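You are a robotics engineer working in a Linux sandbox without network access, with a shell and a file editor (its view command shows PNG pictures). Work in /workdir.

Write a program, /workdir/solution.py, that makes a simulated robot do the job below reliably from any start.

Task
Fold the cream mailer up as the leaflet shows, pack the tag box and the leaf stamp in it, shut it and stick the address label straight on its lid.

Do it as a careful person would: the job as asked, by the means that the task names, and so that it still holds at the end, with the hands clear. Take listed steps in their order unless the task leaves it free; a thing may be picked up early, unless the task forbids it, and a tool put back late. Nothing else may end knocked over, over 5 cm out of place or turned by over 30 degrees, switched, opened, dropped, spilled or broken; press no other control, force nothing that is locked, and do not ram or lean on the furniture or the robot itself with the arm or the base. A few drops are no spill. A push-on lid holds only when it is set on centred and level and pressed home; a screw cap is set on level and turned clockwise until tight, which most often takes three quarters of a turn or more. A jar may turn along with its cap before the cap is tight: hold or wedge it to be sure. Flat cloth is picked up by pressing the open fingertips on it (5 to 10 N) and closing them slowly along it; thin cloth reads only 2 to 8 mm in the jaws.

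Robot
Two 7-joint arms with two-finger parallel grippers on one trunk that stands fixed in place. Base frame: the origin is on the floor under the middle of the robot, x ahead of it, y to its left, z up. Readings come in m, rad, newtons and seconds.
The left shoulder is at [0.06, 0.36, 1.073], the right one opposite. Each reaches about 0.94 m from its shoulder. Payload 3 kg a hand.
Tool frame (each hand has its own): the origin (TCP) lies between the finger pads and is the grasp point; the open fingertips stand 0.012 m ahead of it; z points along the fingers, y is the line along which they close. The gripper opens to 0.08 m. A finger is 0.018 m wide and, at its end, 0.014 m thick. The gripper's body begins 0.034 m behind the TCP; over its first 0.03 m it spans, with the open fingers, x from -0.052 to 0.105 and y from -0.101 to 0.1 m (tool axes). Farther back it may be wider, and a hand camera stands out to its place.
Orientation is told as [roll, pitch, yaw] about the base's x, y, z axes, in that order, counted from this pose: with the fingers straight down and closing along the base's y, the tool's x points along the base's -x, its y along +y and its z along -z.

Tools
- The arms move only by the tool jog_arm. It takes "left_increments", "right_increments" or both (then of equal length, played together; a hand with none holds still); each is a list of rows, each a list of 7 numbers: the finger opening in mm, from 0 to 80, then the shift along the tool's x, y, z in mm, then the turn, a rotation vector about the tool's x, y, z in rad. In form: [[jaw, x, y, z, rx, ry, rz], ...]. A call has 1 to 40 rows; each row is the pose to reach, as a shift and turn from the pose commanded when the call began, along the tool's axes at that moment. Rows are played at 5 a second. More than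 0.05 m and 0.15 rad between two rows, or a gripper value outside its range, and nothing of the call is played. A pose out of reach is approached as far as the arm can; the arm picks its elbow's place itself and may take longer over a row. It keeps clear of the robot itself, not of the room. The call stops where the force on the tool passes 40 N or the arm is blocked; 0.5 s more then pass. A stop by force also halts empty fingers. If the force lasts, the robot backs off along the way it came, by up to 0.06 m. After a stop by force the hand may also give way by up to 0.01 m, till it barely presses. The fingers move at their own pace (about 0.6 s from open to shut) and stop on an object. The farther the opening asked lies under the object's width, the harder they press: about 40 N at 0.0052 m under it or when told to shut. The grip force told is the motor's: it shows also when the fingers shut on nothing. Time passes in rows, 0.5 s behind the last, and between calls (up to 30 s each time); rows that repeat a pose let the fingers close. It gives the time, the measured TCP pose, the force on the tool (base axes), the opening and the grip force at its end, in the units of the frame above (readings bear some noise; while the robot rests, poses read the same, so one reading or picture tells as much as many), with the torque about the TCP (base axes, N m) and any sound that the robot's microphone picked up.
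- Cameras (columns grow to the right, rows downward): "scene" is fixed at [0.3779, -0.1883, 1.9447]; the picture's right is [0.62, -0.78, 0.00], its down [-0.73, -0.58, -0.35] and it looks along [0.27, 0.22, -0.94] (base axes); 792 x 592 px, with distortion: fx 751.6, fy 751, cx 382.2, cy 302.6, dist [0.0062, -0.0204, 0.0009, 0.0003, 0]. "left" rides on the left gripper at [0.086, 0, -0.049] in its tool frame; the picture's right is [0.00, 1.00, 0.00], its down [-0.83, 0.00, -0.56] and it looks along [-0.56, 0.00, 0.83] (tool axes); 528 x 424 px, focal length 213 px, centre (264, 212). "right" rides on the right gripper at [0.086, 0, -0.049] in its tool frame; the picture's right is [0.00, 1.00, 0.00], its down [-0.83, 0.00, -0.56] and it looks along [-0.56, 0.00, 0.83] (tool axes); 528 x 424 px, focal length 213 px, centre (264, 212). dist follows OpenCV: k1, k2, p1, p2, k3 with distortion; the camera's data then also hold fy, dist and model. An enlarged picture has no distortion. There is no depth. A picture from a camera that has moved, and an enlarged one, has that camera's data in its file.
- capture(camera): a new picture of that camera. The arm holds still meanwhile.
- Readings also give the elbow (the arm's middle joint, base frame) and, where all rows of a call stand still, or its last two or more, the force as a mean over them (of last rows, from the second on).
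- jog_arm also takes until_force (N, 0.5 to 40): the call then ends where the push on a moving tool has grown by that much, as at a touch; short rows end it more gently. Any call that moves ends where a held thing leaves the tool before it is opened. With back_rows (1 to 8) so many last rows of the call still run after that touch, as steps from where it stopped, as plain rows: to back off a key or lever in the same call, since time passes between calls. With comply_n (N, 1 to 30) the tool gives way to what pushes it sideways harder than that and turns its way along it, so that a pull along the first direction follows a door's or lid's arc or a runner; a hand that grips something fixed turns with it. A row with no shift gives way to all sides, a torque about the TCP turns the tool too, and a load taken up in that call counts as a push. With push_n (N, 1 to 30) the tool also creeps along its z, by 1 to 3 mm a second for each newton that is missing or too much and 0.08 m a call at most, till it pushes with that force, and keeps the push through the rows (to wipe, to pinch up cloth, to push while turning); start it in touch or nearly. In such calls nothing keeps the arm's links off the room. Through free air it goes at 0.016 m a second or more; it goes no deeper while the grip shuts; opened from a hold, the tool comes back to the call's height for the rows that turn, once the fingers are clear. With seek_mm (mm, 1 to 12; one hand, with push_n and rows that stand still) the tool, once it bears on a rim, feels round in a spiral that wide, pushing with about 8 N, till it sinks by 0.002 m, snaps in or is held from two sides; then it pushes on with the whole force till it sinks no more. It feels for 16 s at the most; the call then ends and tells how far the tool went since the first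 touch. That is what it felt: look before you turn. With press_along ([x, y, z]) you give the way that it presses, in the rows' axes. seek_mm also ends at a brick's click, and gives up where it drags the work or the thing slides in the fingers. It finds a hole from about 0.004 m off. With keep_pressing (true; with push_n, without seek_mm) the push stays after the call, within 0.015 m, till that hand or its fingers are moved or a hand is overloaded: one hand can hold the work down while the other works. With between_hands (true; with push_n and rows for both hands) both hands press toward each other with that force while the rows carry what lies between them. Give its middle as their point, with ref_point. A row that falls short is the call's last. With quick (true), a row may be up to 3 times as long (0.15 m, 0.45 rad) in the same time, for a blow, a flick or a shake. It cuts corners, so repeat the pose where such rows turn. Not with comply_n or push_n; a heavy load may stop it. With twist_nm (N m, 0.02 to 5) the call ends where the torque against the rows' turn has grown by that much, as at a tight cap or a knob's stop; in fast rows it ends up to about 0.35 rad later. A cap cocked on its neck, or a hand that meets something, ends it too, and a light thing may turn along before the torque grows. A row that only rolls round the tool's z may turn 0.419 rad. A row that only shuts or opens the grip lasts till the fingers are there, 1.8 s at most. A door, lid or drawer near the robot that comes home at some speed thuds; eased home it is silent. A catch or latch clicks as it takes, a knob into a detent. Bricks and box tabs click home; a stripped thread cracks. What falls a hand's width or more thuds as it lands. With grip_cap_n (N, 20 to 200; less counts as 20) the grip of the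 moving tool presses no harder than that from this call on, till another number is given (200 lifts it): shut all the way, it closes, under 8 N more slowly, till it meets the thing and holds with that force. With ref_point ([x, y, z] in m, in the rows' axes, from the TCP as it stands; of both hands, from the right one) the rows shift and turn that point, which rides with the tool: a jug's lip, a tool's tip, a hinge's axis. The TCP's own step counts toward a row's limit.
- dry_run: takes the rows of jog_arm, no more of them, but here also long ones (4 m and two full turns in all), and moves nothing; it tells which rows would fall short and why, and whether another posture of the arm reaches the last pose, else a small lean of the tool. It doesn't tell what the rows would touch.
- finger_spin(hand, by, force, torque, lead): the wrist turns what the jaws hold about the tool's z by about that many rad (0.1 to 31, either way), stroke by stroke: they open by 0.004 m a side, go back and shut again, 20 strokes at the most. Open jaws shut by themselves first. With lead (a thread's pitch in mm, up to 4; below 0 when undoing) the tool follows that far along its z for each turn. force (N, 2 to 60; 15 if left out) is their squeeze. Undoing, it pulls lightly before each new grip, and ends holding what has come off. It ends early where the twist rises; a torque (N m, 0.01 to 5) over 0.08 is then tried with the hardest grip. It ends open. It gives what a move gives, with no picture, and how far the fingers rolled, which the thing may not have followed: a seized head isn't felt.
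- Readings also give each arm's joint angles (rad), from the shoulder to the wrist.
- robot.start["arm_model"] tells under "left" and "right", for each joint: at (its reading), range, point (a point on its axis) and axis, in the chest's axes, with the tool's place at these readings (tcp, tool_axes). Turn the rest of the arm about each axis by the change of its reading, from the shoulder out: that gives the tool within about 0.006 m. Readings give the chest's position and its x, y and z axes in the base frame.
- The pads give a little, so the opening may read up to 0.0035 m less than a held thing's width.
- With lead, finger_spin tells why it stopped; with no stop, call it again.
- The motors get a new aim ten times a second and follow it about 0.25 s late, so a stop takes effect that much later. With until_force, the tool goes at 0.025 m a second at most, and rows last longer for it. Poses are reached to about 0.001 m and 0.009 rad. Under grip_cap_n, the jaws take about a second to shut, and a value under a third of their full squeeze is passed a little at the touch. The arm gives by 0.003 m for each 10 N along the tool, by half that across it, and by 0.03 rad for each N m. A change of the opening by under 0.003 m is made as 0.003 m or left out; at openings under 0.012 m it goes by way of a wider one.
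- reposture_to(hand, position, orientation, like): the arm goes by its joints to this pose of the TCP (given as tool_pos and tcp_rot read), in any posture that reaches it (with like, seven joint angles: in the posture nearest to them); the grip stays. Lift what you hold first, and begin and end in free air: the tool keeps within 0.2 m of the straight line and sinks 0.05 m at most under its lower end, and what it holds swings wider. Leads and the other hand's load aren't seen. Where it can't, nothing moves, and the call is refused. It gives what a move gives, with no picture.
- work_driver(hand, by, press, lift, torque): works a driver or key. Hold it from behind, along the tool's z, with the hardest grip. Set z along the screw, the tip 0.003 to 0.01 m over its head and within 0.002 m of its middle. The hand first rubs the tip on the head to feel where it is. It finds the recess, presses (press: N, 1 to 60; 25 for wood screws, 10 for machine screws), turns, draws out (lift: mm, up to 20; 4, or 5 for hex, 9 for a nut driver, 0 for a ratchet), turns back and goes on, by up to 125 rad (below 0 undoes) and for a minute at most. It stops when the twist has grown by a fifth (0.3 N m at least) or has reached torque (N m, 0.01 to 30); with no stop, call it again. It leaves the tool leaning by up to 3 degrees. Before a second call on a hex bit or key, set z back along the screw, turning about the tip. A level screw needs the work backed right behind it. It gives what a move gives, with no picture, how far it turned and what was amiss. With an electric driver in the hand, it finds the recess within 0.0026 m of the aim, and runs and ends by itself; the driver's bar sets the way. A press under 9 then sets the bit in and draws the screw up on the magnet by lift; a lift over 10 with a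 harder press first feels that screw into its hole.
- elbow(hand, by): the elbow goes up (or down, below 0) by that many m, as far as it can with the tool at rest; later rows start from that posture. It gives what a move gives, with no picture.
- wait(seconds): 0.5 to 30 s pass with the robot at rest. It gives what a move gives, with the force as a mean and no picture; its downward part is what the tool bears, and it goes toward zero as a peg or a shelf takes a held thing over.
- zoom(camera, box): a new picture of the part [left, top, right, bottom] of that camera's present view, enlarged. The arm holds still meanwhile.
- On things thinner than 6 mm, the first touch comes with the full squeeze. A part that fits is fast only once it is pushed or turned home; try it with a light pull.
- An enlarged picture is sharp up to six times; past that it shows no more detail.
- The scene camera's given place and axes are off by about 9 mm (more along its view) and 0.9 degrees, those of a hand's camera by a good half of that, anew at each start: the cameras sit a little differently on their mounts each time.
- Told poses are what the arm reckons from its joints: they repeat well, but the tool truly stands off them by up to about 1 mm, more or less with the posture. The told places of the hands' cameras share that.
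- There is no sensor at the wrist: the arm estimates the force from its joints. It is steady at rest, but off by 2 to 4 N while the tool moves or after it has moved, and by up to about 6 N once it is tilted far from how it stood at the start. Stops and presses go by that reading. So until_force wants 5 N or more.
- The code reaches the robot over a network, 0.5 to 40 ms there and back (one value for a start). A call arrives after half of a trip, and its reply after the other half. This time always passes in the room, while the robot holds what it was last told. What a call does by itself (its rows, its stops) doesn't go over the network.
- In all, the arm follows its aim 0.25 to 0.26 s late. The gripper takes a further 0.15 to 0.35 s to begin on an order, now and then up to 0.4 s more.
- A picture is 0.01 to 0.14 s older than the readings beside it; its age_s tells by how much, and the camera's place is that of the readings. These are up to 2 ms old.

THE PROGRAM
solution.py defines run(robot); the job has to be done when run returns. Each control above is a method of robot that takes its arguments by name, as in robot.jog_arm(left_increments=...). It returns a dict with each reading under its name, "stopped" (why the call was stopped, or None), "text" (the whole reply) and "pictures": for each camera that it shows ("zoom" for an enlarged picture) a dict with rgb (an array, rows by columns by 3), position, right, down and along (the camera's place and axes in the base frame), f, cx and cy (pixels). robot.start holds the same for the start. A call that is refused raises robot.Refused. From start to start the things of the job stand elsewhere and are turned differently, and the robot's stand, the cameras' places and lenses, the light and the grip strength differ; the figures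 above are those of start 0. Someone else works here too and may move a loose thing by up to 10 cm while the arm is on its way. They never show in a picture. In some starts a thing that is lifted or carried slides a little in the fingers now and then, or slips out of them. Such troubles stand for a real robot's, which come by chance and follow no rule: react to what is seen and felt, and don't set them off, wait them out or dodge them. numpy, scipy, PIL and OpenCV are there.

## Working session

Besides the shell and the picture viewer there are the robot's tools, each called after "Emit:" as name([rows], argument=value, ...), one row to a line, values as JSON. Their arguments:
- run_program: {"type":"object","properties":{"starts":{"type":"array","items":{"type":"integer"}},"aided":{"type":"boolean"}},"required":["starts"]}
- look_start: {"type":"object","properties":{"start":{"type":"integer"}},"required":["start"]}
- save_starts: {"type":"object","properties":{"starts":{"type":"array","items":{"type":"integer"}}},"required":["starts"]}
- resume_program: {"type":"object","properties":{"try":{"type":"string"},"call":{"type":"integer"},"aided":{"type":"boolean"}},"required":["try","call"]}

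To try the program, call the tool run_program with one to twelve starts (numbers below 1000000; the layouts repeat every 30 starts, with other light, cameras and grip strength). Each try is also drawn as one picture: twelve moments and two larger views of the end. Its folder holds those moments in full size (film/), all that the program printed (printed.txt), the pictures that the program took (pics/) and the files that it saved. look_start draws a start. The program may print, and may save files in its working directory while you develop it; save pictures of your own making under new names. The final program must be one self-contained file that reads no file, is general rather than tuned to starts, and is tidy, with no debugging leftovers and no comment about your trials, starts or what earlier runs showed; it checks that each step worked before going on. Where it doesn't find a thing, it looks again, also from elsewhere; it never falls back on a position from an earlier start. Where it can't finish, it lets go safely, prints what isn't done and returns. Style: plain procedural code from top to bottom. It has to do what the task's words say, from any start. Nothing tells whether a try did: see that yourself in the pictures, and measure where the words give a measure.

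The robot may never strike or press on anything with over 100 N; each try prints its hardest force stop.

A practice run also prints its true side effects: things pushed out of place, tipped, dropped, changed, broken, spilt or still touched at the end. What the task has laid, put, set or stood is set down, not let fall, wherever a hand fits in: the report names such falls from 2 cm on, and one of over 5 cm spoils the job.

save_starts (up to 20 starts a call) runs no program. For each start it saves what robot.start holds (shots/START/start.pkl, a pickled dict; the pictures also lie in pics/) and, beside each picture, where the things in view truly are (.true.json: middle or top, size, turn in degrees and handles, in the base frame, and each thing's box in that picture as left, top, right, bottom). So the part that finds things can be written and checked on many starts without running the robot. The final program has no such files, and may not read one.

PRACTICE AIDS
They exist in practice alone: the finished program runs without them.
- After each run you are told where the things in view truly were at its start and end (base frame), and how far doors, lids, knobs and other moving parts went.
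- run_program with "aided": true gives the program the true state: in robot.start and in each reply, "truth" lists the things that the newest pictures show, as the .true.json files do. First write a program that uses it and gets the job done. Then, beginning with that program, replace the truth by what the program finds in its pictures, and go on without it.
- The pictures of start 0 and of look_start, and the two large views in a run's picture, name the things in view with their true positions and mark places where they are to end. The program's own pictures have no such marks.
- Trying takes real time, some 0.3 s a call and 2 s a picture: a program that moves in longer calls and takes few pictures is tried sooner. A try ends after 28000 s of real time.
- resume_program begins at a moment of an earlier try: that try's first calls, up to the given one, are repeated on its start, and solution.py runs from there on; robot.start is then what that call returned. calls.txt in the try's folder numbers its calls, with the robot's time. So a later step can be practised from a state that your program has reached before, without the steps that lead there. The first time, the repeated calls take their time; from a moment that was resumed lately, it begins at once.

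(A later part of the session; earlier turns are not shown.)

```bash
cd /workdir; cat dev/fold.py
```

```text
# ---------------------------------------------------------------- holding the mailer

def park(s, height=200.0):
    """Take a hand out to its side of the mailer."""
    travel({s: pose_at(vec(-50, s * 270, height), hand_axes(s * V), 60)}, height)


def inspect(s, *names, **limits):
    """Look at the mailer from above one side."""
    travel({s: pose_at(vec(-10, s * 110, 250), hand_axes(s * V, s * V, 10), 80)}, 250)
    return look(s, *names, **limits)


def see_mailer(looking, *arguments):
    """Look at the free-standing mailer; if it has been moved, follow it and look again."""
    try:
        looking(*arguments)
    except Trouble:
        looking(*arguments)


def press(s, point, axes, jaw=0.0, depth=9.0, height=150.0):
    """Hold the flat blank down with the fingertips."""
    target = touching(point, -W, axes, jaw)
    travel({s: target}, height)
    move(s, shifted(target, 12 * W), shifted(target, 4 * W))
    move(s, shifted(target, -depth * W), speed=15)
    if force(s)[2] > 24:
        bear_down(s, (21 - force(s)[2]) / 2.5)


def bear_down(s, depth):
    move(s, shifted(state['aim'][s], -depth * W), speed=15)


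def lift_off(s):
    move(s, shifted(state['aim'][s], 18 * W), speed=60, loose=True)


def take_hold(s, grip, back, what, thickest=5.0, squeeze=0.0):
    """Come in along the fingers, shut them and check that card is between them."""
    move(s, shifted(grip, -back * grip[1][:, 2]), grip, speed=130)
    width = jaws(s, squeeze)
    if not 1.5 < width < thickest:
        raise Trouble(f'the {what} is not in the fingers')
    elbow_up(s)


def let_go(s, opening=28.0, back=55.0):
    jaws(s, opening)
    move(s, shifted(state['aim'][s], 6 * W - back * state['aim'][s][1][:, 2]))


def hold_front_wall(s):
    grip = pose_at(vec(-59, s * 55, 42), hand_axes(s * V, s * V, 30), 42)
    travel({s: shifted(grip, -50 * grip[1][:, 2])}, 120)
    take_hold(s, grip, 50, 'front wall')


def hold_side_wall(s):
    grip = pose_at(vec(-38, s * 90, 40), hand_axes(-U, -U, 12), 32)
    travel({s: shifted(grip, -40 * grip[1][:, 2])}, 130)
    take_hold(s, grip, 40, 'side wall', thickest=13.0, squeeze=6.0)
    bear_down(s, 5)


def hold_lid(s, depth):
    """Grip the upright lid by its top corner and press the mailer onto the table with it."""
    grip = pose_at(vec(61, s * 86, 158), hand_axes(s * V, s * V, 48), 64, depth=0.0)
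    travel({s: shifted(grip, state['frame'] @ vec(-31, s * 120, 0))}, 195)
    take_hold(s, grip, 70, 'lid')
    bear_down(s, depth)


def release():
    """Put back what is carried, let go of the mailer and take both hands clear."""
    if state['load'] is not None:
        travel({-1: state['load']})
        move(-1, state['load'], speed=60, loose=True)
        jaws(-1, min(80, measured(-1)[2] + 26))
        state['load'] = None
    for s in HAND:
        _, axes, width = measured(s)
        if state['aim'][s][2] < width - 1.5:
            jaws(s, min(80, width + 30))
        move(s, shifted(state['aim'][s], -50 * axes[:, 2]), speed=80, loose=True)
    for s in HAND:
        park(s, 260)


# ---------------------------------------------------------------- placing the blank

def survey():
    """Find the blank, the board and the table's edge, and choose where to fold and where to pack."""
    for x, y, height in ((560, 200, 410), (600, 260, 380), (520, 150, 430)):
        travel({s: (vec(x, s * y, TABLE + height), hand_axes(-U, U, 4), 80.0) for s in HAND}, 300)
        views = [take_view(s) for s in HAND]
        state['board'], turned, share = fit_rectangle(views[1], BOARD_SIZE, vec(640, -190, BOARD_TOP), 0.0, -1, 170, 18)
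        if share > 0.55 and find_mailer(views[0], 180, 55):
            break
    else:
        raise Trouble('the blank and the board are not to be seen')
    board_side = state['board'][1] + (100 * cos(turned) + 160 * abs(sin(turned)))
    state['table edge'] = max(find_table_edge(views), state['table edge'] - 10)
    x = max(525, state['table edge'] + 74)
    farthest = max(np.interp(x, (535, 580), (250, 225)), board_side + 267)
    state['place'] = vec(min(state['origin'][0], x), np.clip(board_side + 315, 135, farthest), TABLE)
    farthest = max(np.interp(x, (535, 580), (265, 180)), board_side + 200)
    state['packing place'] = vec(x, np.clip(board_side + 240, 135, farthest), TABLE)
    travel({-1: (vec(450, -330, 0), DOWNWARD, 80.0)}, 260)


def locate():
    """Find the mailer from high up, wherever it has got to."""
    for u, v in ((-60, 30), (-20, 110), (-110, -20)):
        travel({1: pose_at(vec(u, v, 290), hand_axes(-U), 80)}, 290)
        if find_mailer(take_view(1)):
            return
    raise Trouble('the mailer is not to be seen')


def in_place():
    return np.all(np.abs(state['origin'] - state['place']) < (11, 6, 1)) and abs(heading()) < 3


def slide_blank():
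    """Draw the flat blank by its two sides in turn to where both hands reach all of it, square to the robot."""
    for _ in range(16):
        locate()
        if in_place():
            return
        spots = vec(48, 142, CARD), vec(48, -142, CARD)
        ways = [state['place'] + spot - state['origin'] - state['frame'] @ spot for spot in spots]
        spot, way = max(zip(spots, ways), key=lambda pair: np.linalg.norm(pair[1]) - 0.3 * pair[1][0])
        camera = unit(state['frame'].T @ way) * np.sign(way @ (V - U))
        aside = np.cross(W, camera)
        press(1, spot, hand_axes(camera, aside * np.sign(aside @ (V - U) + 1e-6), 18), depth=5.0, height=90)
        move(1, shifted(state['aim'][1], 1.05 * way), speed=30, loose=True)
        lift_off(1)
        shift_mailer(way / 2, 0.0)
    raise Trouble('the blank does not go where it is slid')


def carry_tray():
    """Slide the mailer into place by the front wall, which the left hand holds, and let go."""
    position, axes, jaw = state['aim'][1]
    position, axes = state['place'] + local(position), state['frame'].T @ axes
    move(1, (position, axes, jaw), speed=80, loose=True)
    state.update(origin=state['place'], frame=np.eye(3))
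    let_go(1)


def slide_tray(place):
    state['place'] = place
    hold_front_wall(1)
    carry_tray()
    park(1)


def regain():
    """After a mishap: hands clear, find the mailer again and bring it back to its place."""
    release()
    if 'place' not in state:
        return
    if state['angles']['front'] < 70:
        return slide_blank()
    locate()
    inspect(1)
    if not in_place() and state['angles']['lid'] < 30:
        slide_tray(state['place'])
        inspect(1)
    park(1)


def calibrate_cameras():
    """Fit each hand camera's mount to its pictures of the flat blank from three sides."""
    for s in HAND:
        park(-s, 250)
        views = []
        for u, v, w, camera in ((-60, 20, 250, -U), (60, 130, 120, -U), (20, 90, 150, s * V), (60, 120, 200, U)):
            move(s, pose_at(vec(u, s * v, w), hand_axes(camera), 80))
            settle(s)
            views.append(take_view(s))
        move(s, pose_at(vec(0, s * 170, 210), hand_axes(s * V), 80))
        stages = (16, 12, 8, 6), (4, 3, 2, 2), (4, 3, 2, 2, 1.5)
        if not find_mailer(views[0]) or [refine_mailer(views, calibrate=True, reaches=stage) for stage in stages][-1] < 0.85:
            raise Trouble('the pictures of the blank do not agree')
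    state['calibrated'] = True


# ---------------------------------------------------------------- raising flaps off the table

def feel_table(s, spot, axes):
    """The height at which the table reads under this hand, felt through the card."""
    tip = pose_at(spot + CARD * W, axes)
    move(s, shifted(tip, 12 * W), shifted(tip, 4 * W))
    for _ in range(3):
        move(s, shifted(tip, 2.5 * W))
        stopped = move(s, shifted(tip, -2 * W), speed=3)
        floor = local(measured(s)[0])[2] - TIP - CARD
        move(s, shifted(tip, 6 * W))
        if not stopped:
            break
    return floor


def lift_edge(s, hinge, out, length, axes, floor, squeeze, feel, top, hold):
    """Push a finger's corner against a flap's edge and carry the edge up by friction."""
    def corner(point):
        return pose_at(point, axes, side=-out, reach=FINGER)

    edge = hinge + length * out + (floor - MID) * W
    move(s, corner(edge + 10 * out + 9 * W), corner(edge + 10 * out + 4 * W), speed=100)
    if local(measured(s)[0])[2] - TIP - floor > 6:
        state['place'] = state['place'] - 10 * state['frame'] @ out
        raise Trouble('there is no room for the fingers beside the blank')
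    move(s, corner(edge + 8 * out + 1.6 * W), corner(edge + 3 * out + 1.6 * W), speed=12)
    skim = (2.1 - (local(measured(s)[0])[2] - TIP - floor)) * W
    move(s, corner(edge + 2 * out + skim), corner(edge - feel * out + skim), speed=8)
    slack = (local(measured(s)[0]) - edge) @ out - FINGER
    log('   floor', round(floor, 2), 'height', round(local(measured(s)[0])[2] - TIP - floor, 2), 'slack', round(slack, 2))
    start = hinge + slack * out + (floor + 0.2) * W
    arc = [on_flap(start, out, W, angle, length - squeeze, 0.8) for angle in (0, 3, *np.linspace(10, top, top // 8))]
    away = [on_flap(hinge, out, W, angle, length + gap) for angle, gap in ((top - 4, 12), (top - 25, 35))]
    move(s, *map(corner, arc), loose=True)
    pause(hold)
    move(s, *map(corner, away), speed=100, loose=True)


def raise_flap(s, name, hinge, out, length, camera, least, floor=None, squeeze=3.5, feel=4.5, top=80, hold=2.0):
    """Lift a flap off the table until it stays up by at least `least` degrees."""
    axes = hand_axes(camera)
    for attempt in range(6):
        travel({s: pose_at(hinge + (length + 20) * out, axes, 70)}, 125)
        if look(s, name) >= least:
            return
        if floor is None:
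            floor = feel_table(s, hinge + (length - 18) * out - MID * W, axes)
        lift_edge(s, hinge, out, length, axes, floor - 0.15 * attempt, squeeze + 0.5 * attempt, feel + attempt, top, hold)
    raise Trouble(f'a flap ({name}) does not come up')


def fold_back_ear(s):
    """Push a raised back ear right over, so that it springs back to upright."""
    hinge, out, axes = vec(84, s * 90, MID), s * V, hand_axes(-U, s * V, 20)

    def corner(point):
        return pose_at(point, axes, side=-out, reach=FINGER)

    under = [hinge + 56 * (cos(a) * out + sin(a) * W) - 13 * W - 4 * out for a in range(35, 76, 10)]
    over = [on_flap(hinge, out, W, a, 42, MID) for a in np.linspace(85, 153, 9)]
    back = [on_flap(hinge, out, W, a, r, MID) for a, r in ((130, 42), (110, 42), (90, 42), (70, 48), (70, 80))]
    entry = hinge + 62 * out + 14 * W
    for _ in range(3):
        if state['angles']['back ear', s] > 80:
            return
        move(s, corner(entry + 12 * out + 50 * W), corner(entry))
        move(s, *map(corner, [entry - 12 * out] + under + over), speed=50, loose=True)
        pause(10)
        move(s, *map(corner, back), speed=80, loose=True)
        travel({s: pose_at(vec(60, s * 190, 0), hand_axes(-U), 70)}, 120)
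        look(s, ('back ear', s), low=20)
    raise Trouble('a back ear does not stand')


def crease_side(s):
    """Stand up the back ear and raise the inner wall on one side."""
    holding = hand_axes(-s * V, -s * V, 25)
    travel({s: pose_at(vec(84, s * 170, 0), hand_axes(-U), 70), -s: pose_at(vec(-20, -s * 100, 0), holding, 60)})
    press(-s, vec(-20, -s * 30, CARD), holding, 60, depth=7.5)
    raise_flap(s, ('back ear', s), vec(84, s * 90, MID), s * V, 56, -U, least=24)
    fold_back_ear(s)
    raise_flap(s, ('inner', s), vec(-20, s * 159, MID), s * V, 58, -U, least=30, hold=6.0)
    lift_off(-s)


def fold_front_wall():
    """Scoop the slightly raised front wall up with the narrow side of the fingers and push it right over."""
    hinge, out = vec(-59, -4, MID), -U

    def axes(a):
        return hand_axes(out, out, np.interp(a, (60, 150), (12, 27)))

    def under(a, gap=0.0):
        tip = on_flap(hinge, out, W, a, np.interp(a, (20, 50), (55, 58)), MID) + gap * out + axes(a) @ vec(9, 0, 13)
        return pose_at(tip + max(0, 4 - tip[2]) * W, axes(a))

    def over(a):
        return pushing(hinge, out, W, a, np.interp(a, (85, 125, 150), (48, 52, 47)), axes(a))

    move(1, shifted(under(12, 25), 70 * W), shifted(under(12, 25), 25 * W), shifted(under(12, 14), 4 * W), under(12, 10))
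    move(1, *map(under, range(12, 77, 8)), *map(over, np.linspace(85, 149, 9)), speed=40, loose=True)
    pause(14)
    move(1, *map(over, (130, 110, 90, 75)), shifted(over(75), state['frame'] @ (20 * out + 30 * W)), speed=80, loose=True)


def stand_front_wall():
    """Lift the front wall by its edge and fold it over, while the right hand holds the base down."""
    holding = turn(V, 20) @ hand_axes(U, -V, 20)
    travel({-1: pose_at(vec(10, -200, 0), hand_axes(-V)), 1: pose_at(vec(-45, 24, 0), hand_axes(V))})
    floor = feel_table(1, vec(-45, 24, 0), hand_axes(V))
    travel({1: pose_at(vec(-138, 60, 0), hand_axes(V), 70)}, 125)
    press(-1, vec(10, -40, CARD), holding, depth=13.0)
    raise_flap(1, 'front', vec(-59, 24, MID), -U, 59, V, least=13, floor=floor, squeeze=5.5, feel=10, top=50, hold=3.0)
    for enough in (82, 82, 75, 65):
        lift_off(-1)
        if state['angles']['front'] > enough:
            return travel({-1: pose_at(vec(0, -170, 0), hand_axes(-V), 60)})
        press(-1, vec(13, -42, CARD), holding, depth=13.0, height=30)
        fold_front_wall()
        travel({1: pose_at(vec(-100, 70, 0), hand_axes(V), 70)}, 130)
        state['angles'].update({('front ear', s): -12.0 for s in HAND})
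        look(1, 'front')
    raise Trouble('the front wall does not stand')


# ---------------------------------------------------------------- erecting the tray

def fold_front_ear(s):
    """Sweep a front ear round until it nearly lies on the front wall, while the other hand holds that wall."""
    axes, hinge = hand_axes(s * V, s * V, 8), vec(-59, s * 90, 37)

    def sweep(angle):
        return pushing(hinge, s * V, U, angle, 38, axes)

    travel({s: pose_at(vec(-75, s * 150, 0), hand_axes(s * V), 70)}, 130)
    hold_front_wall(-s)
    state['angles']['front'] = 90
    for _ in range(4):
        if look(s, ('front ear', s), low=-20) > 80:
            return let_go(-s)
        start = shifted(sweep(0), state['frame'] @ (-24 * U))
        travel({s: start}, 110)
        move(s, start)
        path = [sweep(a) for a in (*range(0, 150, 10), 153)]
        move(s, *path, speed=60, loose=True)
        pause(10)
        move(s, *path[:6:-1], raised(path[7], 110), speed=100, loose=True)
        travel({s: pose_at(vec(-75, s * 150, 0), hand_axes(s * V), 70)}, 130)
    raise Trouble('a front ear does not stay in')


def raise_back_wall():
    """Turn the back wall up by its left ear in two goes; the right hand then holds it by the lid."""
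    def held(angle, lean, jaw):
        return pose_at(on_flap(vec(59, 90, MID), U, W, angle, 33, -41), hand_axes(-U, U, lean), jaw, depth=0.0)

    travel({1: pose_at(vec(-20, 150, 0), hand_axes(V), 70)}, 200)
    hold_front_wall(-1)
    rest = max(0.0, look(1, 'back', high=90))
< truncated lines 353-389 >
... / 2.8)
            depth += 2.5 * bool(stopped)
            pause(2)
        if 'click' in state['heard']:
            return True
    raise Trouble('a side wall does not lock')


def lock(*names):
    state['angles'].update(dict.fromkeys(names, 90.0))
    state['locked'].update(names)


def roll_over(s):
    """Stand a side wall up, roll it over the ears and lock it in the slots."""
    upright = hand_axes(-U)

    def pulled(outer, inner, jaw=0.0):
        point = vec(-6, s * 93, MID)
        for angle, length in ((outer, 59), ((outer + inner) / 2, 7), (inner, 36)):
            point = on_flap(point, s * V, W, angle, length)
        return pose_at(point, hand_axes(-U, s * V, 90 - inner), jaw)

    def inner_finger(v, w, jaw, reach):
        return pose_at(vec(-6, s * v, w), upright, jaw, side=-s * V, reach=jaw / 2 + reach)

    def over(angle, radius, jaw, reach):
        _, v, w = on_flap(vec(0, 90, 60), W, -V, angle, radius, 3)
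        return inner_finger(v, w, jaw, reach)

    def astride(w, jaw, v=90.5):
        return pose_at(vec(-6, s * v, w), upright, jaw)

    closing = [(a, min(70, 38 * sin(a) + 3 * abs(cos(a)) + 6 + 0.4 * (135 - a))) for a in np.linspace(90, 135, 7)]
    travel({s: pose_at(vec(-30, s * 150, 0), upright, 70)}, 160)
    look(s)
    take_hold(s, shifted(pulled(0, 64, 70), -2 * W), 60, 'inner wall')
    move(s, *[pulled(outer, min(64 + outer, 101)) for outer in range(0, 85, 6)], speed=80)
    pause(4)
    jaws(s, 60)
    move(s, inner_finger(85, 135, 70, FINGER))
    for _ in range(2):
        move(s, inner_finger(178, 135, 70, FINGER), inner_finger(178, 82, 70, FINGER))
        move(s, *[over(a, 45 + a / 13, 70, FINGER) for a in range(0, 91, 10)], speed=80, loose=True)
        move(s, *[over(a, 38, jaw, 0) for a, jaw in closing], speed=60, loose=True)
        move(s, astride(33, 28, 83), astride(27, 20), astride(25, 16), speed=20, loose=True)
        seated = seat_tabs(s)
        move(s, astride(30, 24), astride(40, 60), astride(135, 60), speed=100, loose=True)
        if seated:
            return lock(*[(part, s) for part in ('outer', 'top', 'inner', 'front ear', 'back ear')])
    raise Trouble('a side wall does not roll over')


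def close_left_side():
    """Raise the back wall, and hold it up until the left side is locked round the ears."""
    raise_back_wall()
    roll_over(1)
    park(1)
    let_go(-1, 40, 70)
    park(-1)


def close_right_side():
    """Lock the right side, then slide the finished tray to where it is packed."""
    inspect(1)
    hold_front_wall(1)
    bear_down(1, 5)
    roll_over(-1)
    lock('front', 'back')
    state['angles']['lid'] = -1.0
    state['place'] = state['packing place']
    travel({-1: pose_at(vec(-50, -330, 0), hand_axes(-U), 70)}, 190)
    bear_down(1, -4)
    carry_tray()
    park(1)


# ---------------------------------------------------------------- packing and shutting
# Each thing to be packed, and the v of its place in the tray.
GOODS = {'tag box': 28, 'leaf stamp': -30}


def make_room(place):
    """Slide the tray aside from a thing that lies too close to it for the hand."""
    lacking = 245 + local(place)[1]
    if lacking > 5:
        slide_tray(state['origin'] + lacking * V)


def pick_up(name):
    """Take a thing by its sides; close to the feeder, by its near end and with the hand leant back.

    Return the width held, how far from the thing's middle and the lean, or None.
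    """
    (length, _), width, _, _ = THINGS[name]
    top, turned, _ = find_thing(name, make_room)
    along = vec(cos(turned), sin(turned), 0)
    back, lean = (length / 2 - 10, 18) if abs(top[0] - state['board'][0]) < 62 else (0, 0)
    grip = top + 3 * W - back * along, hand_axes(-along, -along, lean), width + 26.0
    move(-1, shifted(grip, 75 * W), shifted(grip, 50 * W))
    if move(-1, grip, speed=25, until_force=15) or abs(jaws(-1, 0) - width) > 5:
        jaws(-1, 80)
        return None
    held, state['load'] = measured(-1)[2], shifted(grip, W, 0.0)
    if lean:
        move(-1, shifted(state['load'], 22 * W), shifted(state['load'], 30 * W - 30 * along), speed=80, loose=True)
    return held, back, lean


def look_into_tray(v, jaw):
    travel({-1: pose_at(vec(-15, v, 150), hand_axes(-U), jaw)}, 115)
    look(-1)


def in_tray(name):
    return colour_patch(state['view'], name, state['origin'] + 20 * W, (52, 80)) is not None


def pack(name):
    """Carry a thing from the board into the tray, and see that it lies there."""
    v, (x, y, _) = GOODS[name], state['packing place']
    for _ in range(6):
        if name in state['carried']:
            see_mailer(look_into_tray, v, 80.0)
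            if in_tray(name):
                return
            state['carried'].remove(name)
        grasp = pick_up(name)
        if grasp is None:
            continue
        held, back, lean = grasp
        travel({-1: (vec(x - 15, min(y - 255, state['load'][0][1]), 0), DOWNWARD, 0.0)}, 115)
        if measured(-1)[2] < held - 5:
            state['load'] = None
            continue
        if state['place'][1] != y:
            slide_tray(state['packing place'])
        see_mailer(look_into_tray, v, 0.0)
        if measured(-1)[2] > held - 5:
            place = pose_at(vec(-back, v, 31.5 + 16 * sin(lean)), hand_axes(-U, -U, lean), depth=0.0)
            move(-1, shifted(place, 80 * W), shifted(place, 15 * W), speed=120)
            move(-1, place, speed=25, until_force=15)
        state['load'] = None
        state['carried'].add(name)
        jaws(-1, held + 7)
        move(-1, raised(state['aim'][-1], 115))
    raise Trouble(f'the {name} is not in the tray')


def fold_tuck():
    """Push the tuck flap forward and down while the right hand holds the lid."""
    axes = hand_axes(-U)

    def sweep(angle):
        return pushing(vec(61, 25, 175.3), W, -U, angle, np.interp(angle, (75, 105), (42, 33)), axes)

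    for _ in range(4):
        park(-1)
        if inspect(1, 'tuck') > 55:
            return
        hold_lid(-1, 8)
        start = shifted(sweep(0), state['frame'] @ (18 * U))
        travel({1: start}, 265)
        move(1, start)
        path = [sweep(a) for a in range(0, 116, 10)] + [sweep(115)]
        move(1, *path, speed=60, loose=True)
        pause(8)
        move(1, *path[:5:-1], raised(path[6], 265), speed=100, loose=True)
        park(1, 255)
        let_go(-1, 40, 70)
    raise Trouble('the tuck flap does not stay folded')


def fold_wing(s):
    """Sweep a wing of the upright lid round until it nearly lies on the lid, while the other hand holds the tray."""
    axes = hand_axes(s * V, s * V, 65)

    def sweep(angle):
        return pushing(vec(60 - 9 * cos(angle), s * 82.6, 122), s * V, -U, angle, 40, axes)

    travel({s: pose_at(vec(-50, s * 200, 0), hand_axes(s * V), 70)}, 170)
    hold_side_wall(-s)
    for _ in range(4):
        if inspect(s, ('wing', s)) > 86:
            return let_go(-s)
        start = shifted(sweep(0), state['frame'] @ (30 * U))
        aside = shifted(start, state['frame'] @ (s * 40 * V + 35 * W))
        move(s, pose_at(vec(-50, s * 200, 230), hand_axes(s * V, s * V, 20)))
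        move(s, shifted(aside, state['frame'] @ (-70 * U + 20 * W)), aside, start)
        path = [sweep(a) for a in (*range(0, 150, 10), 155)]
        move(s, *path, speed=60, loose=True)
        pause(11)
        move(s, *path[:7:-1], shifted(path[8], state['frame'] @ (s * 60 * V + 40 * W)), speed=100, loose=True)
        travel({s: pose_at(vec(-50, s * 200, 0), hand_axes(s * V), 70)}, 170)
    raise Trouble('a wing of the lid does not stay in')


def lid_angle():
    """Look how far the lid is shut; it is open as long as the stamp's red shows in the tray."""
    inspect(1, 'lid', low=-10, high=95)
    if in_tray('leaf stamp'):
        look(1, 'lid', low=-10, high=75)
    return state['angles']['lid']


def shut_lid():
    """Take lid and tuck flap between the fingers like a roof, lead the flap into the tray and press the lid home."""
    hinge = vec(61, 0, 60.35)

    def roof(tilt, fold, spare=0.0):
        axes = hand_axes(V, U, min(np.interp(state['origin'][0], (540, 580), (45, 37)), 53 - tilt))
        front = on_flap(on_flap(hinge, W, -U, tilt, 115), W, -U, tilt + fold, 31, MID)
        normal, back = on_flap(0, W, -U, tilt, 0, 1), axes[:, 1] * np.sign(axes[0, 1])
        jaw = (MID + spare - (front - hinge) @ normal) / (back @ normal)
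        return pose_at(front + jaw / 2 * back, axes, jaw)

    def pushed(u, w, pitch, jaw):
        return pose_at(vec(u, 0, w), hand_axes(V, U, pitch), jaw, side=U, reach=jaw / 2)

    park(-1)
    for _ in range(3):
        lid = lid_angle()
        if lid > 85:
            return
        tuck = look(1, 'tuck', low=40)
        tilt = min(lid + 15, 58)
        start = roof(lid, tuck - 20, 18)
        travel({1: start}, 250)
        move(1, start, speed=120)
        squeeze = [(lid, tuck, 12), (lid + 3, tuck + 3, 9), (tilt - 5, tuck + 8, 6)]
        squeeze += [(tilt, 87, 3), (tilt, 95, 2), (tilt, 103, 1), (tilt, 112, 0)]
        move(1, *[roof(*shape) for shape in squeeze], speed=30, loose=True)
        move(1, *[roof(angle, 112) for angle in np.linspace(tilt + 4, 72, 14)], speed=70, loose=True)
        move(1, pushed(-1, 78, -15, 53), pushed(-2, 75, -10, 56), pushed(-3, 72, -5, 62), speed=15, loose=True)
        move(1, pushed(-3, 70, -3, 70), pushed(-3, 68, -1, 79), pushed(-3, 68, -1, 79), speed=15, loose=True)
        move(1, pushed(-4, 62, 0, 79), pushed(-4, 54, 0, 79), speed=10, loose=True)
        pause(6)
        move(1, raised(state['aim'][1], 180), loose=True)
        shift_mailer(-8 * state['frame'][:, 0], 0.0)
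        state['angles'].update(lid=91, tuck=88)
    raise Trouble('the lid does not stay shut')


# ---------------------------------------------------------------- the label

def pick_label():
    """Pinch the right corner of the label where it overhangs the feeder, and peel it off; return that corner's u on the lid."""
    centre, turned, view = find_thing('label')
    deep, left = vec(cos(turned), sin(turned), 0), vec(-sin(turned), cos(turned), 0)
    beside = centre + np.array([[along * deep + across * left for across in range(-30, 31, 5)] for along in (-44, 44)])
    near, far = sample(view['colour'], project(view, beside)).mean(1) @ vec(-1, 0, 1)
    overhang = 1 if near > far else -1
    axes = hand_axes(-deep, -left, 67)
    grip = centre + 28 * overhang * deep - 28 * left + 5 * W - TIP * axes[:, 2], axes, 26.0
    away = shifted(grip, -40 * left + 12 * W)
    travel({-1: away}, 190)
    move(-1, away, shifted(grip, -18 * left + 3 * W), speed=120)
    if move(-1, grip, speed=40):
        raise Trouble('the fingers do not reach the label')
    jaws(-1, 0)
    state['load'] = shifted(grip, 3 * W, 0.0)
    move(-1, shifted(grip, 15 * W, 0.0), shifted(grip, 55 * W + 15 * overhang * deep, 0.0), speed=25, loose=True)
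    return 28 * overhang


def dab(u, v, axes):
    spot = touching(vec(u, v, 61.7), -W, axes)
    move(1, shifted(spot, 6 * W), speed=120)
    move(1, shifted(spot, -3.5 * W), shifted(spot, -3.5 * W), speed=20, loose=True)


def stick_label():
    """Lay the label's free end on the lid, press it on with the other hand, let go and press down the rest."""
    def held(v, w, jaw=0.0):
        return pose_at(vec(u, v, w), twist @ hand_axes(-U, -V, 62), jaw, depth=0.0)

    u, twist = pick_label(), np.eye(3)
    see_mailer(inspect, 1)
    hanging, presser = turn(U, -35), hand_axes(V, V, 15)
    travel({-1: held(-50, 140)}, 160)
    for _ in range(3):
        move(-1, held(-50, 140), speed=60)
        guess = state['origin'] + state['frame'] @ vec(0, -14, 115)
        centre, askew, share = fit_rectangle(take_view(1), THINGS['label'][0], guess, 0.0, 1, 15, 20, state['frame'] @ hanging)
        log('hanging', local(centre), round(askew, 1), round(share, 2))
        if share < 0.6:
            raise Trouble('the label is not in the fingers')
        if abs(askew) < 2.5 and abs(local(centre)[0]) < 4:
            break
        twist = turn(hanging[:, 2], -askew) @ twist
        u -= local(centre)[0] + 44 * sin(askew)
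    travel({1: pose_at(vec(0, 120, 130), presser)}, 160)
    move(-1, held(-50, 120), speed=100)
    move(-1, held(-50, 111), held(-54, 100), held(-57.5, 88), speed=20, loose=True)
    state['load'] = None
    move(1, pose_at(vec(0, 10, 100), presser))
    dab(0, 10, presser)
    move(-1, *[held(-58, 92, 10)] * 3, loose=True)
    move(-1, held(-84, 94, 10), speed=20, loose=True)
    move(-1, held(-150, 170, 10))
    park(-1)
    lift_off(1)
    for v in np.linspace(12, -62, 8):
        dab(0, v, hand_axes(-U, V, 10))
        move(1, shifted(state['aim'][1], 10 * W))


def check_box():
    """See that the lid is shut and the label lies straight on it, and take the hands clear."""
    lid = lid_angle()
    guess = state['origin'] + state['frame'] @ vec(0, -21, 62)
    centre, askew, share = fit_rectangle(state['view'], THINGS['label'][0], guess, 0.0, 1, 20, 20, state['frame'])
    log('laid', local(centre), round(askew, 1), round(share, 2))
    park(1)
    if lid < 85 or share < 0.6 or abs(askew) > 6 or np.linalg.norm((centre - guess)[:2]) > 15:
        raise Trouble('the label is not seen straight on a shut lid')


# ---------------------------------------------------------------- the job

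def attempt(step, *arguments):
    """Do a step; after a mishap, start it afresh, twice at the most."""
    for _ in range(2):
        try:
            return step(*arguments)
        except Trouble as trouble:
            log('!! TROUBLE', trouble)
            print(f'Starting a step afresh: {trouble}.')
            regain()
    return step(*arguments)


def run(robot):
    begin(robot)
    steps = [
        ('find the blank', survey),
        ('slide it within reach', slide_blank),
        ('calibrate the cameras on it', calibrate_cameras),
        ('measure its place again', survey),
        ('square it up', slide_blank),
        ('crease its left side', crease_side, 1),
        ('crease its right side', crease_side, -1),
        ('stand the front wall up', stand_front_wall),
        ('fold the right front ear in', fold_front_ear, -1),
        ('fold the left front ear in', fold_front_ear, 1),
        ('raise the back wall and lock the left side', close_left_side),
        ('lock the right side', close_right_side),
        ('pack the tag box', pack, 'tag box'),
        ('pack the leaf stamp', pack, 'leaf stamp'),
        ('fold the tuck flap', fold_tuck),
        ('fold the left wing', fold_wing, 1),
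        ('fold the right wing', fold_wing, -1),
        ('shut the lid', shut_lid),
        ('stick the label on', stick_label),
        ('check the box', check_box),
    ]
    try:
        while steps:
            log('==', steps[0][0])
            attempt(*steps[0][1:])
            steps.pop(0)
    except (Trouble, robot.Refused) as trouble:
        print(f'Stopped: {trouble}. Not done:', '; '.join(step[0] for step in steps))
        release()
```

```bash
cd /workdir; sed -n 350,392p dev/fold.py; cat dev/motion.py
```

```text
    travel({1: pose_at(vec(-20, 150, 0), hand_axes(V), 70)}, 200)
    hold_front_wall(-1)
    rest = max(0.0, look(1, 'back', high=90))
    travel({1: pose_at(vec(120, 90, 0), hand_axes(-U, U, 20), 34)}, 130)
    untwist_forearm(1)
    most = np.interp(state['origin'][0], (470, 580), (50, 43))
    for start, end, lean in ((rest, 58, most), (max(rest, 20), 89, most + 3)):
        jaws(1, 34)
        take_hold(1, held(start, lean, 34), 0, 'back ear')
        move(1, *[held(angle, lean + start - angle, 0) for angle in np.linspace(start, end, 13)], speed=60)
        pause(3)
    state['angles'].update(back=85, lid=5)
    let_go(-1)
    hold_lid(-1, 11)
    let_go(1, 34, 60)
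    move(-1, shifted(state['aim'][-1], -2.5 * state['frame'][:, 0]), speed=15)


def seat_tabs(s):
    """Guide a rolled wall's tabs over the slots between the fingers and press it down with the palm till they click home.

    Return whether the wall was under the palm.
    """
    def astride(w, jaw):
        return pose_at(vec(-6, v, w), hand_axes(-U), jaw)

    state['heard'], v, depth = '', s * 90.5, 10.0
    for guiding in 3 * (9.4, 9.0, 9.7):
        move(s, astride(20, 15), astride(20, 15), speed=20, loose=True)
        jaws(s, guiding, loose=True)
        v = np.clip(local(measured(s)[0])[1], v - 2, v + 2)
        for jaw in (guiding, guiding + 3.2):
            jaws(s, jaw, loose=True)
            for _ in range(5):
                stopped = move(s, astride(depth + 1, jaw), astride(depth, jaw), astride(depth, jaw), speed=8, loose=True)
                if local(measured(s)[0])[2] < 22:
                    return False
                if stopped or force(s)[2] > 31:
                    break
                depth -= min(3.0, (34.5 - force(s)[2]) / 2.8)
            depth += 2.5 * bool(stopped)
            pause(2)
        if 'click' in state['heard']:
import re

import cv2
import numpy as np
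from scipy.spatial.transform import Rotation

U, V, W = np.eye(3)
DOWNWARD = np.diag([-1.0, 1.0, -1.0])
HAND = {1: 'left', -1: 'right'}  # `s` is 1 for the left hand or side, -1 for the right
TABLE = 740.0  # lengths are in mm, angles in degrees
TIP = 12.0  # from the TCP to the fingertips
FINGER = 14.0  # a fingertip's thickness
CARD = 2.7
MID = CARD / 2
SEARCH_MIDDLE = np.array([560.0, 240.0, TABLE])

# What is known so far, chiefly: each hand's commanded pose ('aim') and camera correction ('mount'); the mailer's
# 'origin', 'frame' and crease 'angles'; the 'place' it should have; and where to put back what is carried ('load').
state = {}


class Trouble(Exception):
    """A step that cannot be finished."""


def vec(*xyz):
    return np.array(xyz, float)


def unit(v):
    return np.asarray(v, float) / np.linalg.norm(v)


def turn(axis, degrees):
    return Rotation.from_rotvec(unit(axis) * np.radians(degrees)).as_matrix()


def cos(degrees):
    return np.cos(np.radians(degrees))


def sin(degrees):
    return np.sin(np.radians(degrees))


# ---------------------------------------------------------------- arm motion
# A pose is (TCP position, tool axes, jaw opening) in the base frame.

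def begin(robot):
    state.update(robot=robot, reading=robot.start, heard='', load=None, carried=set(), locked=set())
    state.update(aim={s: measured(s) for s in HAND}, home={s: joints(s) for s in HAND})
    state.update(mount={s: np.zeros(6) for s in HAND}, calibrated=False)
    state.update({'origin': SEARCH_MIDDLE, 'frame': np.eye(3), 'angles': dict.fromkeys(PANELS, 0.0), 'table edge': 0.0})


def measured(s):
    reading, hand = state['reading'], HAND[s]
    axes = Rotation.from_euler('xyz', reading[hand + '_tcp_rot']).as_matrix() @ DOWNWARD
    jaw = float(np.clip(1000 * reading[hand + '_gripper_width'], 0, 80))
    return 1000 * np.array(reading[hand + '_tool_pos']), axes, jaw


def force(s):
    return np.array(state['reading'][HAND[s] + '_ft_force'])


def joints(s):
    return state['reading'][HAND[s] + '_joint angles']


def call(control, **arguments):
    """Use one of the robot's controls; keep its readings and the sounds heard, and return its text."""
    state['reading'] = getattr(state['robot'], control)(**arguments)
    state['heard'] += ''.join(line for line in state['reading']['text'].splitlines() if line.startswith('heard'))
    return state['reading']['text']


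def as_row(s, pose):
    origin, axes, _ = state['aim'][s]
    shift = axes.T @ (pose[0] - origin)
    spin = Rotation.from_matrix(axes.T @ pose[1]).as_rotvec()
    return [float(x) for x in (pose[2], *shift, *spin)]


def rows_through(s, poses, speed=200.0):
    """Poses five a second that lead from the present aim through the given ones."""
    rows, last = [], state['aim'][s]
    for pose in poses:
        spin = Rotation.from_matrix(last[1].T @ pose[1]).as_rotvec()
        count = max(np.linalg.norm(pose[0] - last[0]) / (speed / 5), np.linalg.norm(spin) / 0.14, 1)
        count = int(np.ceil(count - 1e-6))
        for k in np.arange(1, count + 1) / count:
            rows.append((last[0] + k * (pose[0] - last[0]), last[1] @ Rotation.from_rotvec(k * spin).as_matrix(), pose[2]))
        last = pose
    return rows


def play(paths, loose=False, repeats=4, **options):
    """Play rows for one or both hands; return why the robot stopped early, or None.

    The rows go on after a jolt at the other hand, after the arms have crowded each other, and
    with `loose` after card that the fingers were only pushing has got away from them.
    """
    count = max(len(rows) for rows in paths.values())
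    paths = {s: rows + rows[-1:] * (count - len(rows)) for s, rows in paths.items()}
    for first in range(0, count, 40):
        batch = {s: rows[first:first + 40] for s, rows in paths.items()}
        increments = {HAND[s] + '_increments': [as_row(s, pose) for pose in rows] for s, rows in batch.items()}
        text = call('jog_arm', **increments, **options)
        state['aim'].update({s: rows[-1] for s, rows in batch.items()})
        trace(batch)
        why = state['reading']['stopped'] or ('out of reach' if 'out of reach' in text else None)
        if why is None:
            continue
        recover(batch)
        row, crowded = re.search(r'(?:stopped in|can:) row (\d+)', text), 'other arm' in text
        jolt = any(f'({HAND[s]} hand): the force' in text for s in HAND if s not in paths)
        if not (row and repeats and (crowded or jolt or loose and 'held thing' in why)):
            return why
        if crowded:
            for s in HAND:
                elbow_up(s)
        done = first + min(int(row.group(1)), len(next(iter(batch.values())))) - 1
        rest = {s: rows_through(s, rows[done:done + 1], 60) + rows[done + 1:] for s, rows in paths.items()}
        return play(rest, loose, repeats - 1, **options)
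    return None


def recover(moved):
    """A hand that fell short aims at where it is, and after a stop both do; one that was holding the work presses again."""
    wanted = state['aim']
    state['aim'] = wanted | {s: (*measured(s)[:2], wanted[s][2]) for s in (HAND if state['reading']['stopped'] else moved)}
    for s in HAND:
        if s not in moved and np.linalg.norm(wanted[s][0] - state['aim'][s][0]) > 3 and not state.get('recovering'):
            state['recovering'] = True
            move(s, wanted[s], speed=15, loose=True, repeats=1)
            state['recovering'] = False


def move(s, *poses, speed=200.0, **options):
    return play({s: rows_through(s, poses, speed)}, **options)


def move_both(routes, speed=200.0):
    return play({s: rows_through(s, poses, speed) for s, poses in routes.items()})


def pause(seconds):
    call('wait', seconds=seconds)


def reposture(s, pose, like):
    orientation = Rotation.from_matrix(pose[1] @ DOWNWARD).as_euler('xyz')
    try:
        call('reposture_to', hand=HAND[s], position=list(pose[0] / 1000), orientation=list(orientation), like=like)
    except state['robot'].Refused:
        return
    state['aim'][s] = (*pose[:2], state['aim'][s][2])
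    trace({s: [state['aim'][s]]})


def settle(s):
    """If a hand in free air stands off its aim, tell the robot the aim outright, so that both agree on it again."""
    if np.linalg.norm(measured(s)[0] - state['aim'][s][0]) >= 1.2:
        reposture(s, state['aim'][s], joints(s))


def unwind_wrist(s):
    """If a wrist has gone over to its far side, swing it back, out beside the mailer."""
    if abs(joints(s)[4]) > 1.5:
        reposture(s, pose_at(vec(-90, s * 260, 280), hand_axes(-U)), state['home'][s])


def untwist_forearm(s):
    """Raise the elbow till the forearm is not twisted; the wrist can then straighten without going over."""
    for _ in range(8):
        if abs(joints(s)[4]) < 0.12 or 'out of reach' in call('elbow', hand=HAND[s], by=0.012):
            return
        trace({s: [state['aim'][s]]})


def elbow_up(s):
    """Raise an elbow that has swung in toward the other arm."""
    position, axes, _ = measured(s)
    shoulder = vec(60, s * 360, 1073)
    outward = s * unit(np.cross(W, position - 207 * axes[:, 2] - shoulder))
    for _ in range(3):
        if (1000 * np.array(state['reading'][HAND[s] + '_elbow']) - shoulder) @ outward > -50:
            return
        text = call('elbow', hand=HAND[s], by=0.1)
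        trace({s: [state['aim'][s]]})
        if 'out of reach' in text:
            return


def jaws(s, opening, **options):
    move(s, *[(*state['aim'][s][:2], opening)] * 2, **options)
    return measured(s)[2]


def shifted(pose, shift, jaw=None):
    return pose[0] + np.asarray(shift, float), pose[1], pose[2] if jaw is None else jaw


def raised(pose, height):
    """The pose with its TCP at least that high over the table."""
    return shifted(pose, W * max(0.0, TABLE + height - pose[0][2]))


def travel(goals, height=150.0):
    """Take hands up to at least the given height, across, and only then down to that height over their goals."""
    routes = {}
    for s, goal in goals.items():
        level = max(height, min(state['aim'][s][0][2] - TABLE, 260))
        routes[s] = [raised(state['aim'][s], height), raised(goal, level), raised(goal, height)]
    if move_both(routes) == 'out of reach':
        for s in goals:
            unwind_wrist(s)
        move_both({s: route[-1:] for s, route in routes.items()})
    for s in goals:
        elbow_up(s)
        settle(s)


# ---------------------------------------------------------------- poses in the mailer's frame
# u runs from the front wall to the lid, v to the left, w up; the origin is under the middle of the base.

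def hand_axes(camera, toward=U, lean=0.0):
    """A hand pointing down with its camera on the given side, its body then leant toward a direction."""
    upright = np.column_stack([camera, np.cross(-W, camera), -W])
    return turn(np.cross(W, toward), lean) @ upright


def pose_at(point, axes, jaw=0.0, side=None, reach=0.0, depth=TIP):
    """The pose that puts a spot of the fingers on a point.

    The spot lies `depth` ahead of the TCP and `reach` from it along the jaws, toward `side`.
    """
    tcp = np.asarray(point, float) - depth * axes[:, 2]
    if side is not None:
        tcp = tcp - reach * axes[:, 1] * np.sign(axes[:, 1] @ side)
    return state['origin'] + state['frame'] @ tcp, state['frame'] @ axes, float(jaw)


def touching(point, push, axes, jaw=0.0):
    """The pose in which the fingertips, pushing in the given direction, just touch a point."""
    n = axes.T @ unit(push)
    rounding = 4 * vec(n[0], 0, n[2]) / max(np.hypot(n[0], n[2]), 0.2)
    corner = vec(5, FINGER + jaw / 2, 0) * np.tanh(n / 0.1) + vec(0, 0, TIP - 4) + rounding
    return pose_at(point - axes @ corner, axes, jaw, depth=0.0)


def local(point):
    return state['frame'].T @ (point - state['origin'])


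def heading():
    return np.degrees(np.arctan2(state['frame'][1, 0], state['frame'][0, 0]))


def on_flap(hinge, out, up, angle, radius, behind=0.0):
    """A point of a flap that is folded by `angle`, `behind` its middle plane on the outer side."""
    return hinge + radius * (cos(angle) * out + sin(angle) * up) + behind * (sin(angle) * out - cos(angle) * up)


def pushing(hinge, out, up, angle, radius, axes):
    """The pose in which the fingertips push a flap, from its outer side, to the given angle."""
    return touching(on_flap(hinge, out, up, angle, radius, MID), -on_flap(0, out, up, angle, 0, 1), axes)
```

```bash
cd /workdir; sed -n 170,283p dev/see.py; cat dev/aided.py | head -80
```

```text
    """Fit the mailer and the named flaps after each of several searches, keep the best fit and return how good it is."""
    before, fits = estimate(), []
    for search in searches:
        state.update(before)
        state.update(estimate())
        search_mailer([view], *search, without=names)
        for name in names:
            search_angle(view, name, low, high)
        search_mailer([view], 7.5, 1.5, 4, 1.6)
        share = max(refine_mailer([view], calibrate=not state['calibrated']) for _ in range(2))
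        fits.append((share, estimate()))
        if share > 0.85:
            break
    share, best = max(fits, key=lambda fit: fit[0] - min(0.08, 0.006 * np.linalg.norm(fit[1]['origin'] - before['origin'])))
    state.update(best)
    return share


def look(s, *names, **limits):
    """Update the mailer's place from a hand's picture, and the angles of the named flaps; return the first of these."""
    state['view'], before = take_view(s), estimate()
    share = fit_mailer(state['view'], [(15, 1.5, 6, 1.6), (3, 1.5, 1, 1.6), (110, 6, 30, 3.0)], names, **limits)
    moved = np.linalg.norm(state['origin'] - before['origin'])
    if share < 0.62:
        state.update(before)
    if share < 0.62 or moved > 25:
        raise Trouble('the mailer is not where it was')
    return state['angles'][names[0]] if names else None


def find_mailer(view, reach=120, swing=45):
    """Search widely for the mailer in a picture from high up; while it lies flat, the camera's mount is fitted too."""
    before = estimate()
    if fit_mailer(view, [(reach, 6, swing, 3.0), (15, 1.5, 6, 1.6)]) > 0.77:
        return True
    state.update(before)
    return False


# ---------------------------------------------------------------- finding the other things
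# Each thing: the size of its pale top, its width and height, and a test of its colour (logs of red, green, blue).
THINGS = {
    'tag box': ((83.5, 41.5), 48, 17, lambda r, g, b: (g - b > 0.35) & (g - r > 0.05) | (g - b > 0.8) & (r - g < 0.3)),
    'leaf stamp': ((45, 45), 45, 18, lambda r, g, b: r - g > 0.5),
    'label': ((66, 84), 66, 75, lambda r, g, b: (np.abs(r - b) < 0.2) & (g > np.median(g) + 0.35)),
}
BOARD_SIZE, BOARD_TOP = (320, 200), TABLE + 9


def fit_rectangle(view, size, centre, turned, sign, reach, swing, plane=np.eye(3)):
    """Find a rectangle near a guess; return its centre, its turn within its plane and how well it fits."""
    corners, tangents = along_outline(rectangle(*size), max(size) / 30)

    def sights(values):
        spin = plane @ turn(W, turned + values[3])
        return [(view, (centre + values[:3] + corners @ spin.T, tangents @ spin.T, np.full(len(corners), sign)))]

    step, blur = (2.5, 1.6) if reach < 60 else (5, 3.0)
    shift, angle = best_place(sights(np.zeros(4)), centre, reach, step, swing, blur)
    centre, turned = centre + shift, turned + angle
    values, share = refine(sights, [5, 5, 4, 3])
    return centre + values[:3], turned + values[3], share


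def colour_patch(view, name, middle, extent):
    """The middle of the largest patch of a thing's colour within a level rectangle, or None."""
    cells = np.stack(np.meshgrid(*(np.arange(-e, e, 1.5) for e in extent), [0.0]), -1)[:, :, 0] + middle
    pixels = project(view, cells)
    mask = THINGS[name][3](*np.moveaxis(sample(view['colour'], pixels), -1, 0)) & in_picture(view, pixels)
    _, patches = cv2.connectedComponents(cv2.dilate(mask.astype(np.uint8), np.ones((7, 7), np.uint8)))
    sizes = np.bincount(patches[mask], minlength=1)
    if sizes.max() < 50:
        return None
    found = cells[mask & (patches == sizes.argmax())]
    return (found.min(0) + found.max(0)) / 2


def view_down_on(point, height):
    """A picture from the right hand's camera, held over a point, or short of it where the arm is stretched."""
    ahead, lean = (np.interp(point[0], (620, 760), span) for span in ((76, 20), (10, -5)))
    goal = point + vec(ahead, 0, height - 60), hand_axes(-U, U, lean), 80.0
    travel({-1: goal}, 255)
    move(-1, goal)
    return take_view(-1)


def find_thing(name, make_room=None):
    """Look for a thing on the board, then beside it; return the middle of its top, its heading and the picture.

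    make_room(place) is called before the hand comes down for the closer look.
    """
    size, _, height, _ = THINGS[name]
    board, mailer = (vec(*state[key][:2], BOARD_TOP + height) for key in ('board', 'origin'))
    for number, spot in enumerate((board - 50 * U, board + 50 * U, mailer - vec(15, 200, 0), board - vec(30, 100, 0))):
        extent = (150, 90) if name == 'label' and number < 2 else (200, min(180, mailer[1] - 97 - spot[1]))
        guess = colour_patch(view_down_on(spot, 300 - height), name, spot, extent)
        if guess is None:
            continue
        if make_room:
            make_room(guess)
        view = view_down_on(guess - 15 * U, 200 - height)
        top, turned, share = fit_rectangle(view, size, guess, 0.0, 1, 42, 45 if size[0] == size[1] else 90)
        if share > 0.66:
            level = BOARD_TOP if top[2] - height > BOARD_TOP - 6 else TABLE
            return vec(*top[:2], level + height), turned, view
    raise Trouble(f'the {name} is not to be seen')


def find_table_edge(views):
    """The x of the table's near edge, between the robot and the blank."""
    points = np.array([(state['origin'][0] - 190, y, TABLE) for y in range(-300, 600, 8)])
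    edges = points, np.tile(-V, (len(points), 1)), np.ones(len(points))
    shift, _ = best_place([(view, edges) for view in views], points.mean(0), (110, 0), 2, 2, 1.6)
    return points[0, 0] + shift[0]


# ---------------------------------------------------------------- shadow checks of the vision (development only)
import pickle, sys
TRUE_NAME = {'front': 'front wall', 'back': 'back wall', 'lid': 'lid', 'tuck': 'tuck flap'}
for _s in HAND:
    for _k, _n in (('front ear', 'front ear'), ('back ear', 'back ear'), ('outer', 'outer wall'), ('top', 'wall top'), ('inner', 'inner wall'), ('wing', 'lid wing')):
        TRUE_NAME[_k, _s] = HAND[_s] + ' ' + _n
def true_angles():
    return {k: state['true']['cream mailer ' + n]['now'] for k, n in TRUE_NAME.items() if 'cream mailer ' + n in state['true']}
def take_view(s):
    r = state['robot'].capture(camera=HAND[s]); state['true'] = state.get('true', {})
    if state['aided']:
        snap(None); read_truth(r.get('truth', []))
    f = sys._getframe(1); kind = f.f_code.co_name; names = f.f_locals.get('names', ())
    if kind == 'view_down_on': names = (f.f_back.f_locals['name'],)
    belief = {k: (dict(state[k]) if isinstance(state[k], dict) else state[k]) for k in ('origin', 'frame', 'angles', 'mount')}
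    o, fr = state.get('true pose', (state['origin'], state['frame']))
    with open('looks.pkl', 'ab') as out:
        pickle.dump(dict(s=s, kind=kind, names=names, picture=r['pictures'][HAND[s]], hands={k: measured(k) for k in HAND}, belief=belief, origin=o, frame=fr, angles=true_angles(), true=dict(state['true']), limits=f.f_locals.get('limits'), t=state['reading']['time_s']), out)
    state['count'] = state.get('count', -1) + 1
    return as_view(s, r['pictures'][HAND[s]])
def pose_error():
    o, fr = state['true pose']; d = fr.T @ (state['origin'] - o); R = fr.T @ state['frame']
    return vec(d[0], d[1], np.degrees(np.arctan2(R[1, 0], R[0, 0])))
_refine = refine
def refine(*a, **k):
    r = _refine(*a, **k); state['share'] = r[1]; return r
_fit = fit_mailer
def fit_mailer(*a, **k):
    state['share'] = _fit(*a, **k); return state['share']
_look = look
def look(s, *names, **k):
    before = state['origin']
    try: _look(s, *names, **k); bad = None
    except Trouble as e: bad = e
    text = f"look#{state['count']} {HAND[s][0]} share {state['share']:.2f} " + ' '.join(f"{n}={state['angles'][n]:.0f}" for n in names)
    if state['aided']:
        t = true_angles(); e = pose_error(); moved = np.linalg.norm(state['true pose'][0] - before) > 16
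        wrong = [n for n in names if n in t and abs(t[n] - state['angles'][n]) > 7]
        text += f" err{e} " + ' '.join(f"true {t[n]:.0f}" for n in names if n in t) + (' MOVED' if moved else '')
        if not moved and (bad or wrong or np.abs(e).max() > 4.5):
            text += ' VISION FAIL'
    log(text)
    if bad: raise bad
    return state['angles'][names[0]] if names else None
_find_mailer = find_mailer
def find_mailer(*a):
    ok = _find_mailer(*a); log(f"find#{state['count']}", ok, f"share {state['share']:.2f}", state['origin'][:2], f'{heading():.1f}', pose_error() if state['aided'] else '', state.get('place')); return ok
_calibrate = calibrate_cameras
def calibrate_cameras():
    try: _calibrate()
    finally: log('mounts', state['mount'], f"share {state['share']:.2f}", pose_error() if state['aided'] else '')
_find_thing = find_thing
def find_thing(name, *a):
    top, turned, view = _find_thing(name, *a); x = state['true'].get({'label': 'address label'}.get(name, name))
    log(f"thing#{state['count']}", name, top, f"{turned:.1f} share {state['share']:.2f}", *((top - 1000 * vec(*x['centre']), x['yaw']) if x else ())); return top, turned, view
_pause = pause
def pause(seconds):
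    n = len(state['heard']); _pause(seconds)
    if state['heard'][n:]: log('  ', state['heard'][n:])
    if seconds >= 2 and state['aided']: snap('hold')
_begin = begin
def begin(robot):
    if 'arm_model' not in robot.start: robot.start = dict(robot.wait(seconds=0.5), arm_model=ARM_MODEL, **{'chest position': [0, 0, 1.073], 'chest axes': np.eye(3), 'truth': []})
    _begin(robot)
    state['arms'] = robot.start['arm_model']; state['chest'] = 1000 * np.array(robot.start['chest position']), np.array(robot.start['chest axes']).T
    r = robot.capture(camera='scene'); state['scene'] = r['pictures']['scene']; state['aided'] = 'truth' in r; state['true'] = {}
    read_truth(r.get('truth', []))
def resume(mounts, place, packing, board):
    for s in HAND:
        if state['reading'][HAND[s] + '_grasp_force'] > 15: state['aim'][s] = (*state['aim'][s][:2], 0.0)
    for c in ('left', 'right'): read_truth(state['robot'].capture(camera=c)['truth'])
    snap('resume'); state['origin'], state['frame'] = state['true pose']; state['angles'].update({k: v if abs(v) > 1.5 else 0.0 for k, v in true_angles().items()})
    state.update({'mount': dict(zip(HAND, np.array(mounts, float))), 'calibrated': True, 'place': vec(*place, TABLE), 'packing place': vec(*packing, TABLE), 'board': vec(*board, BOARD_TOP)})
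```

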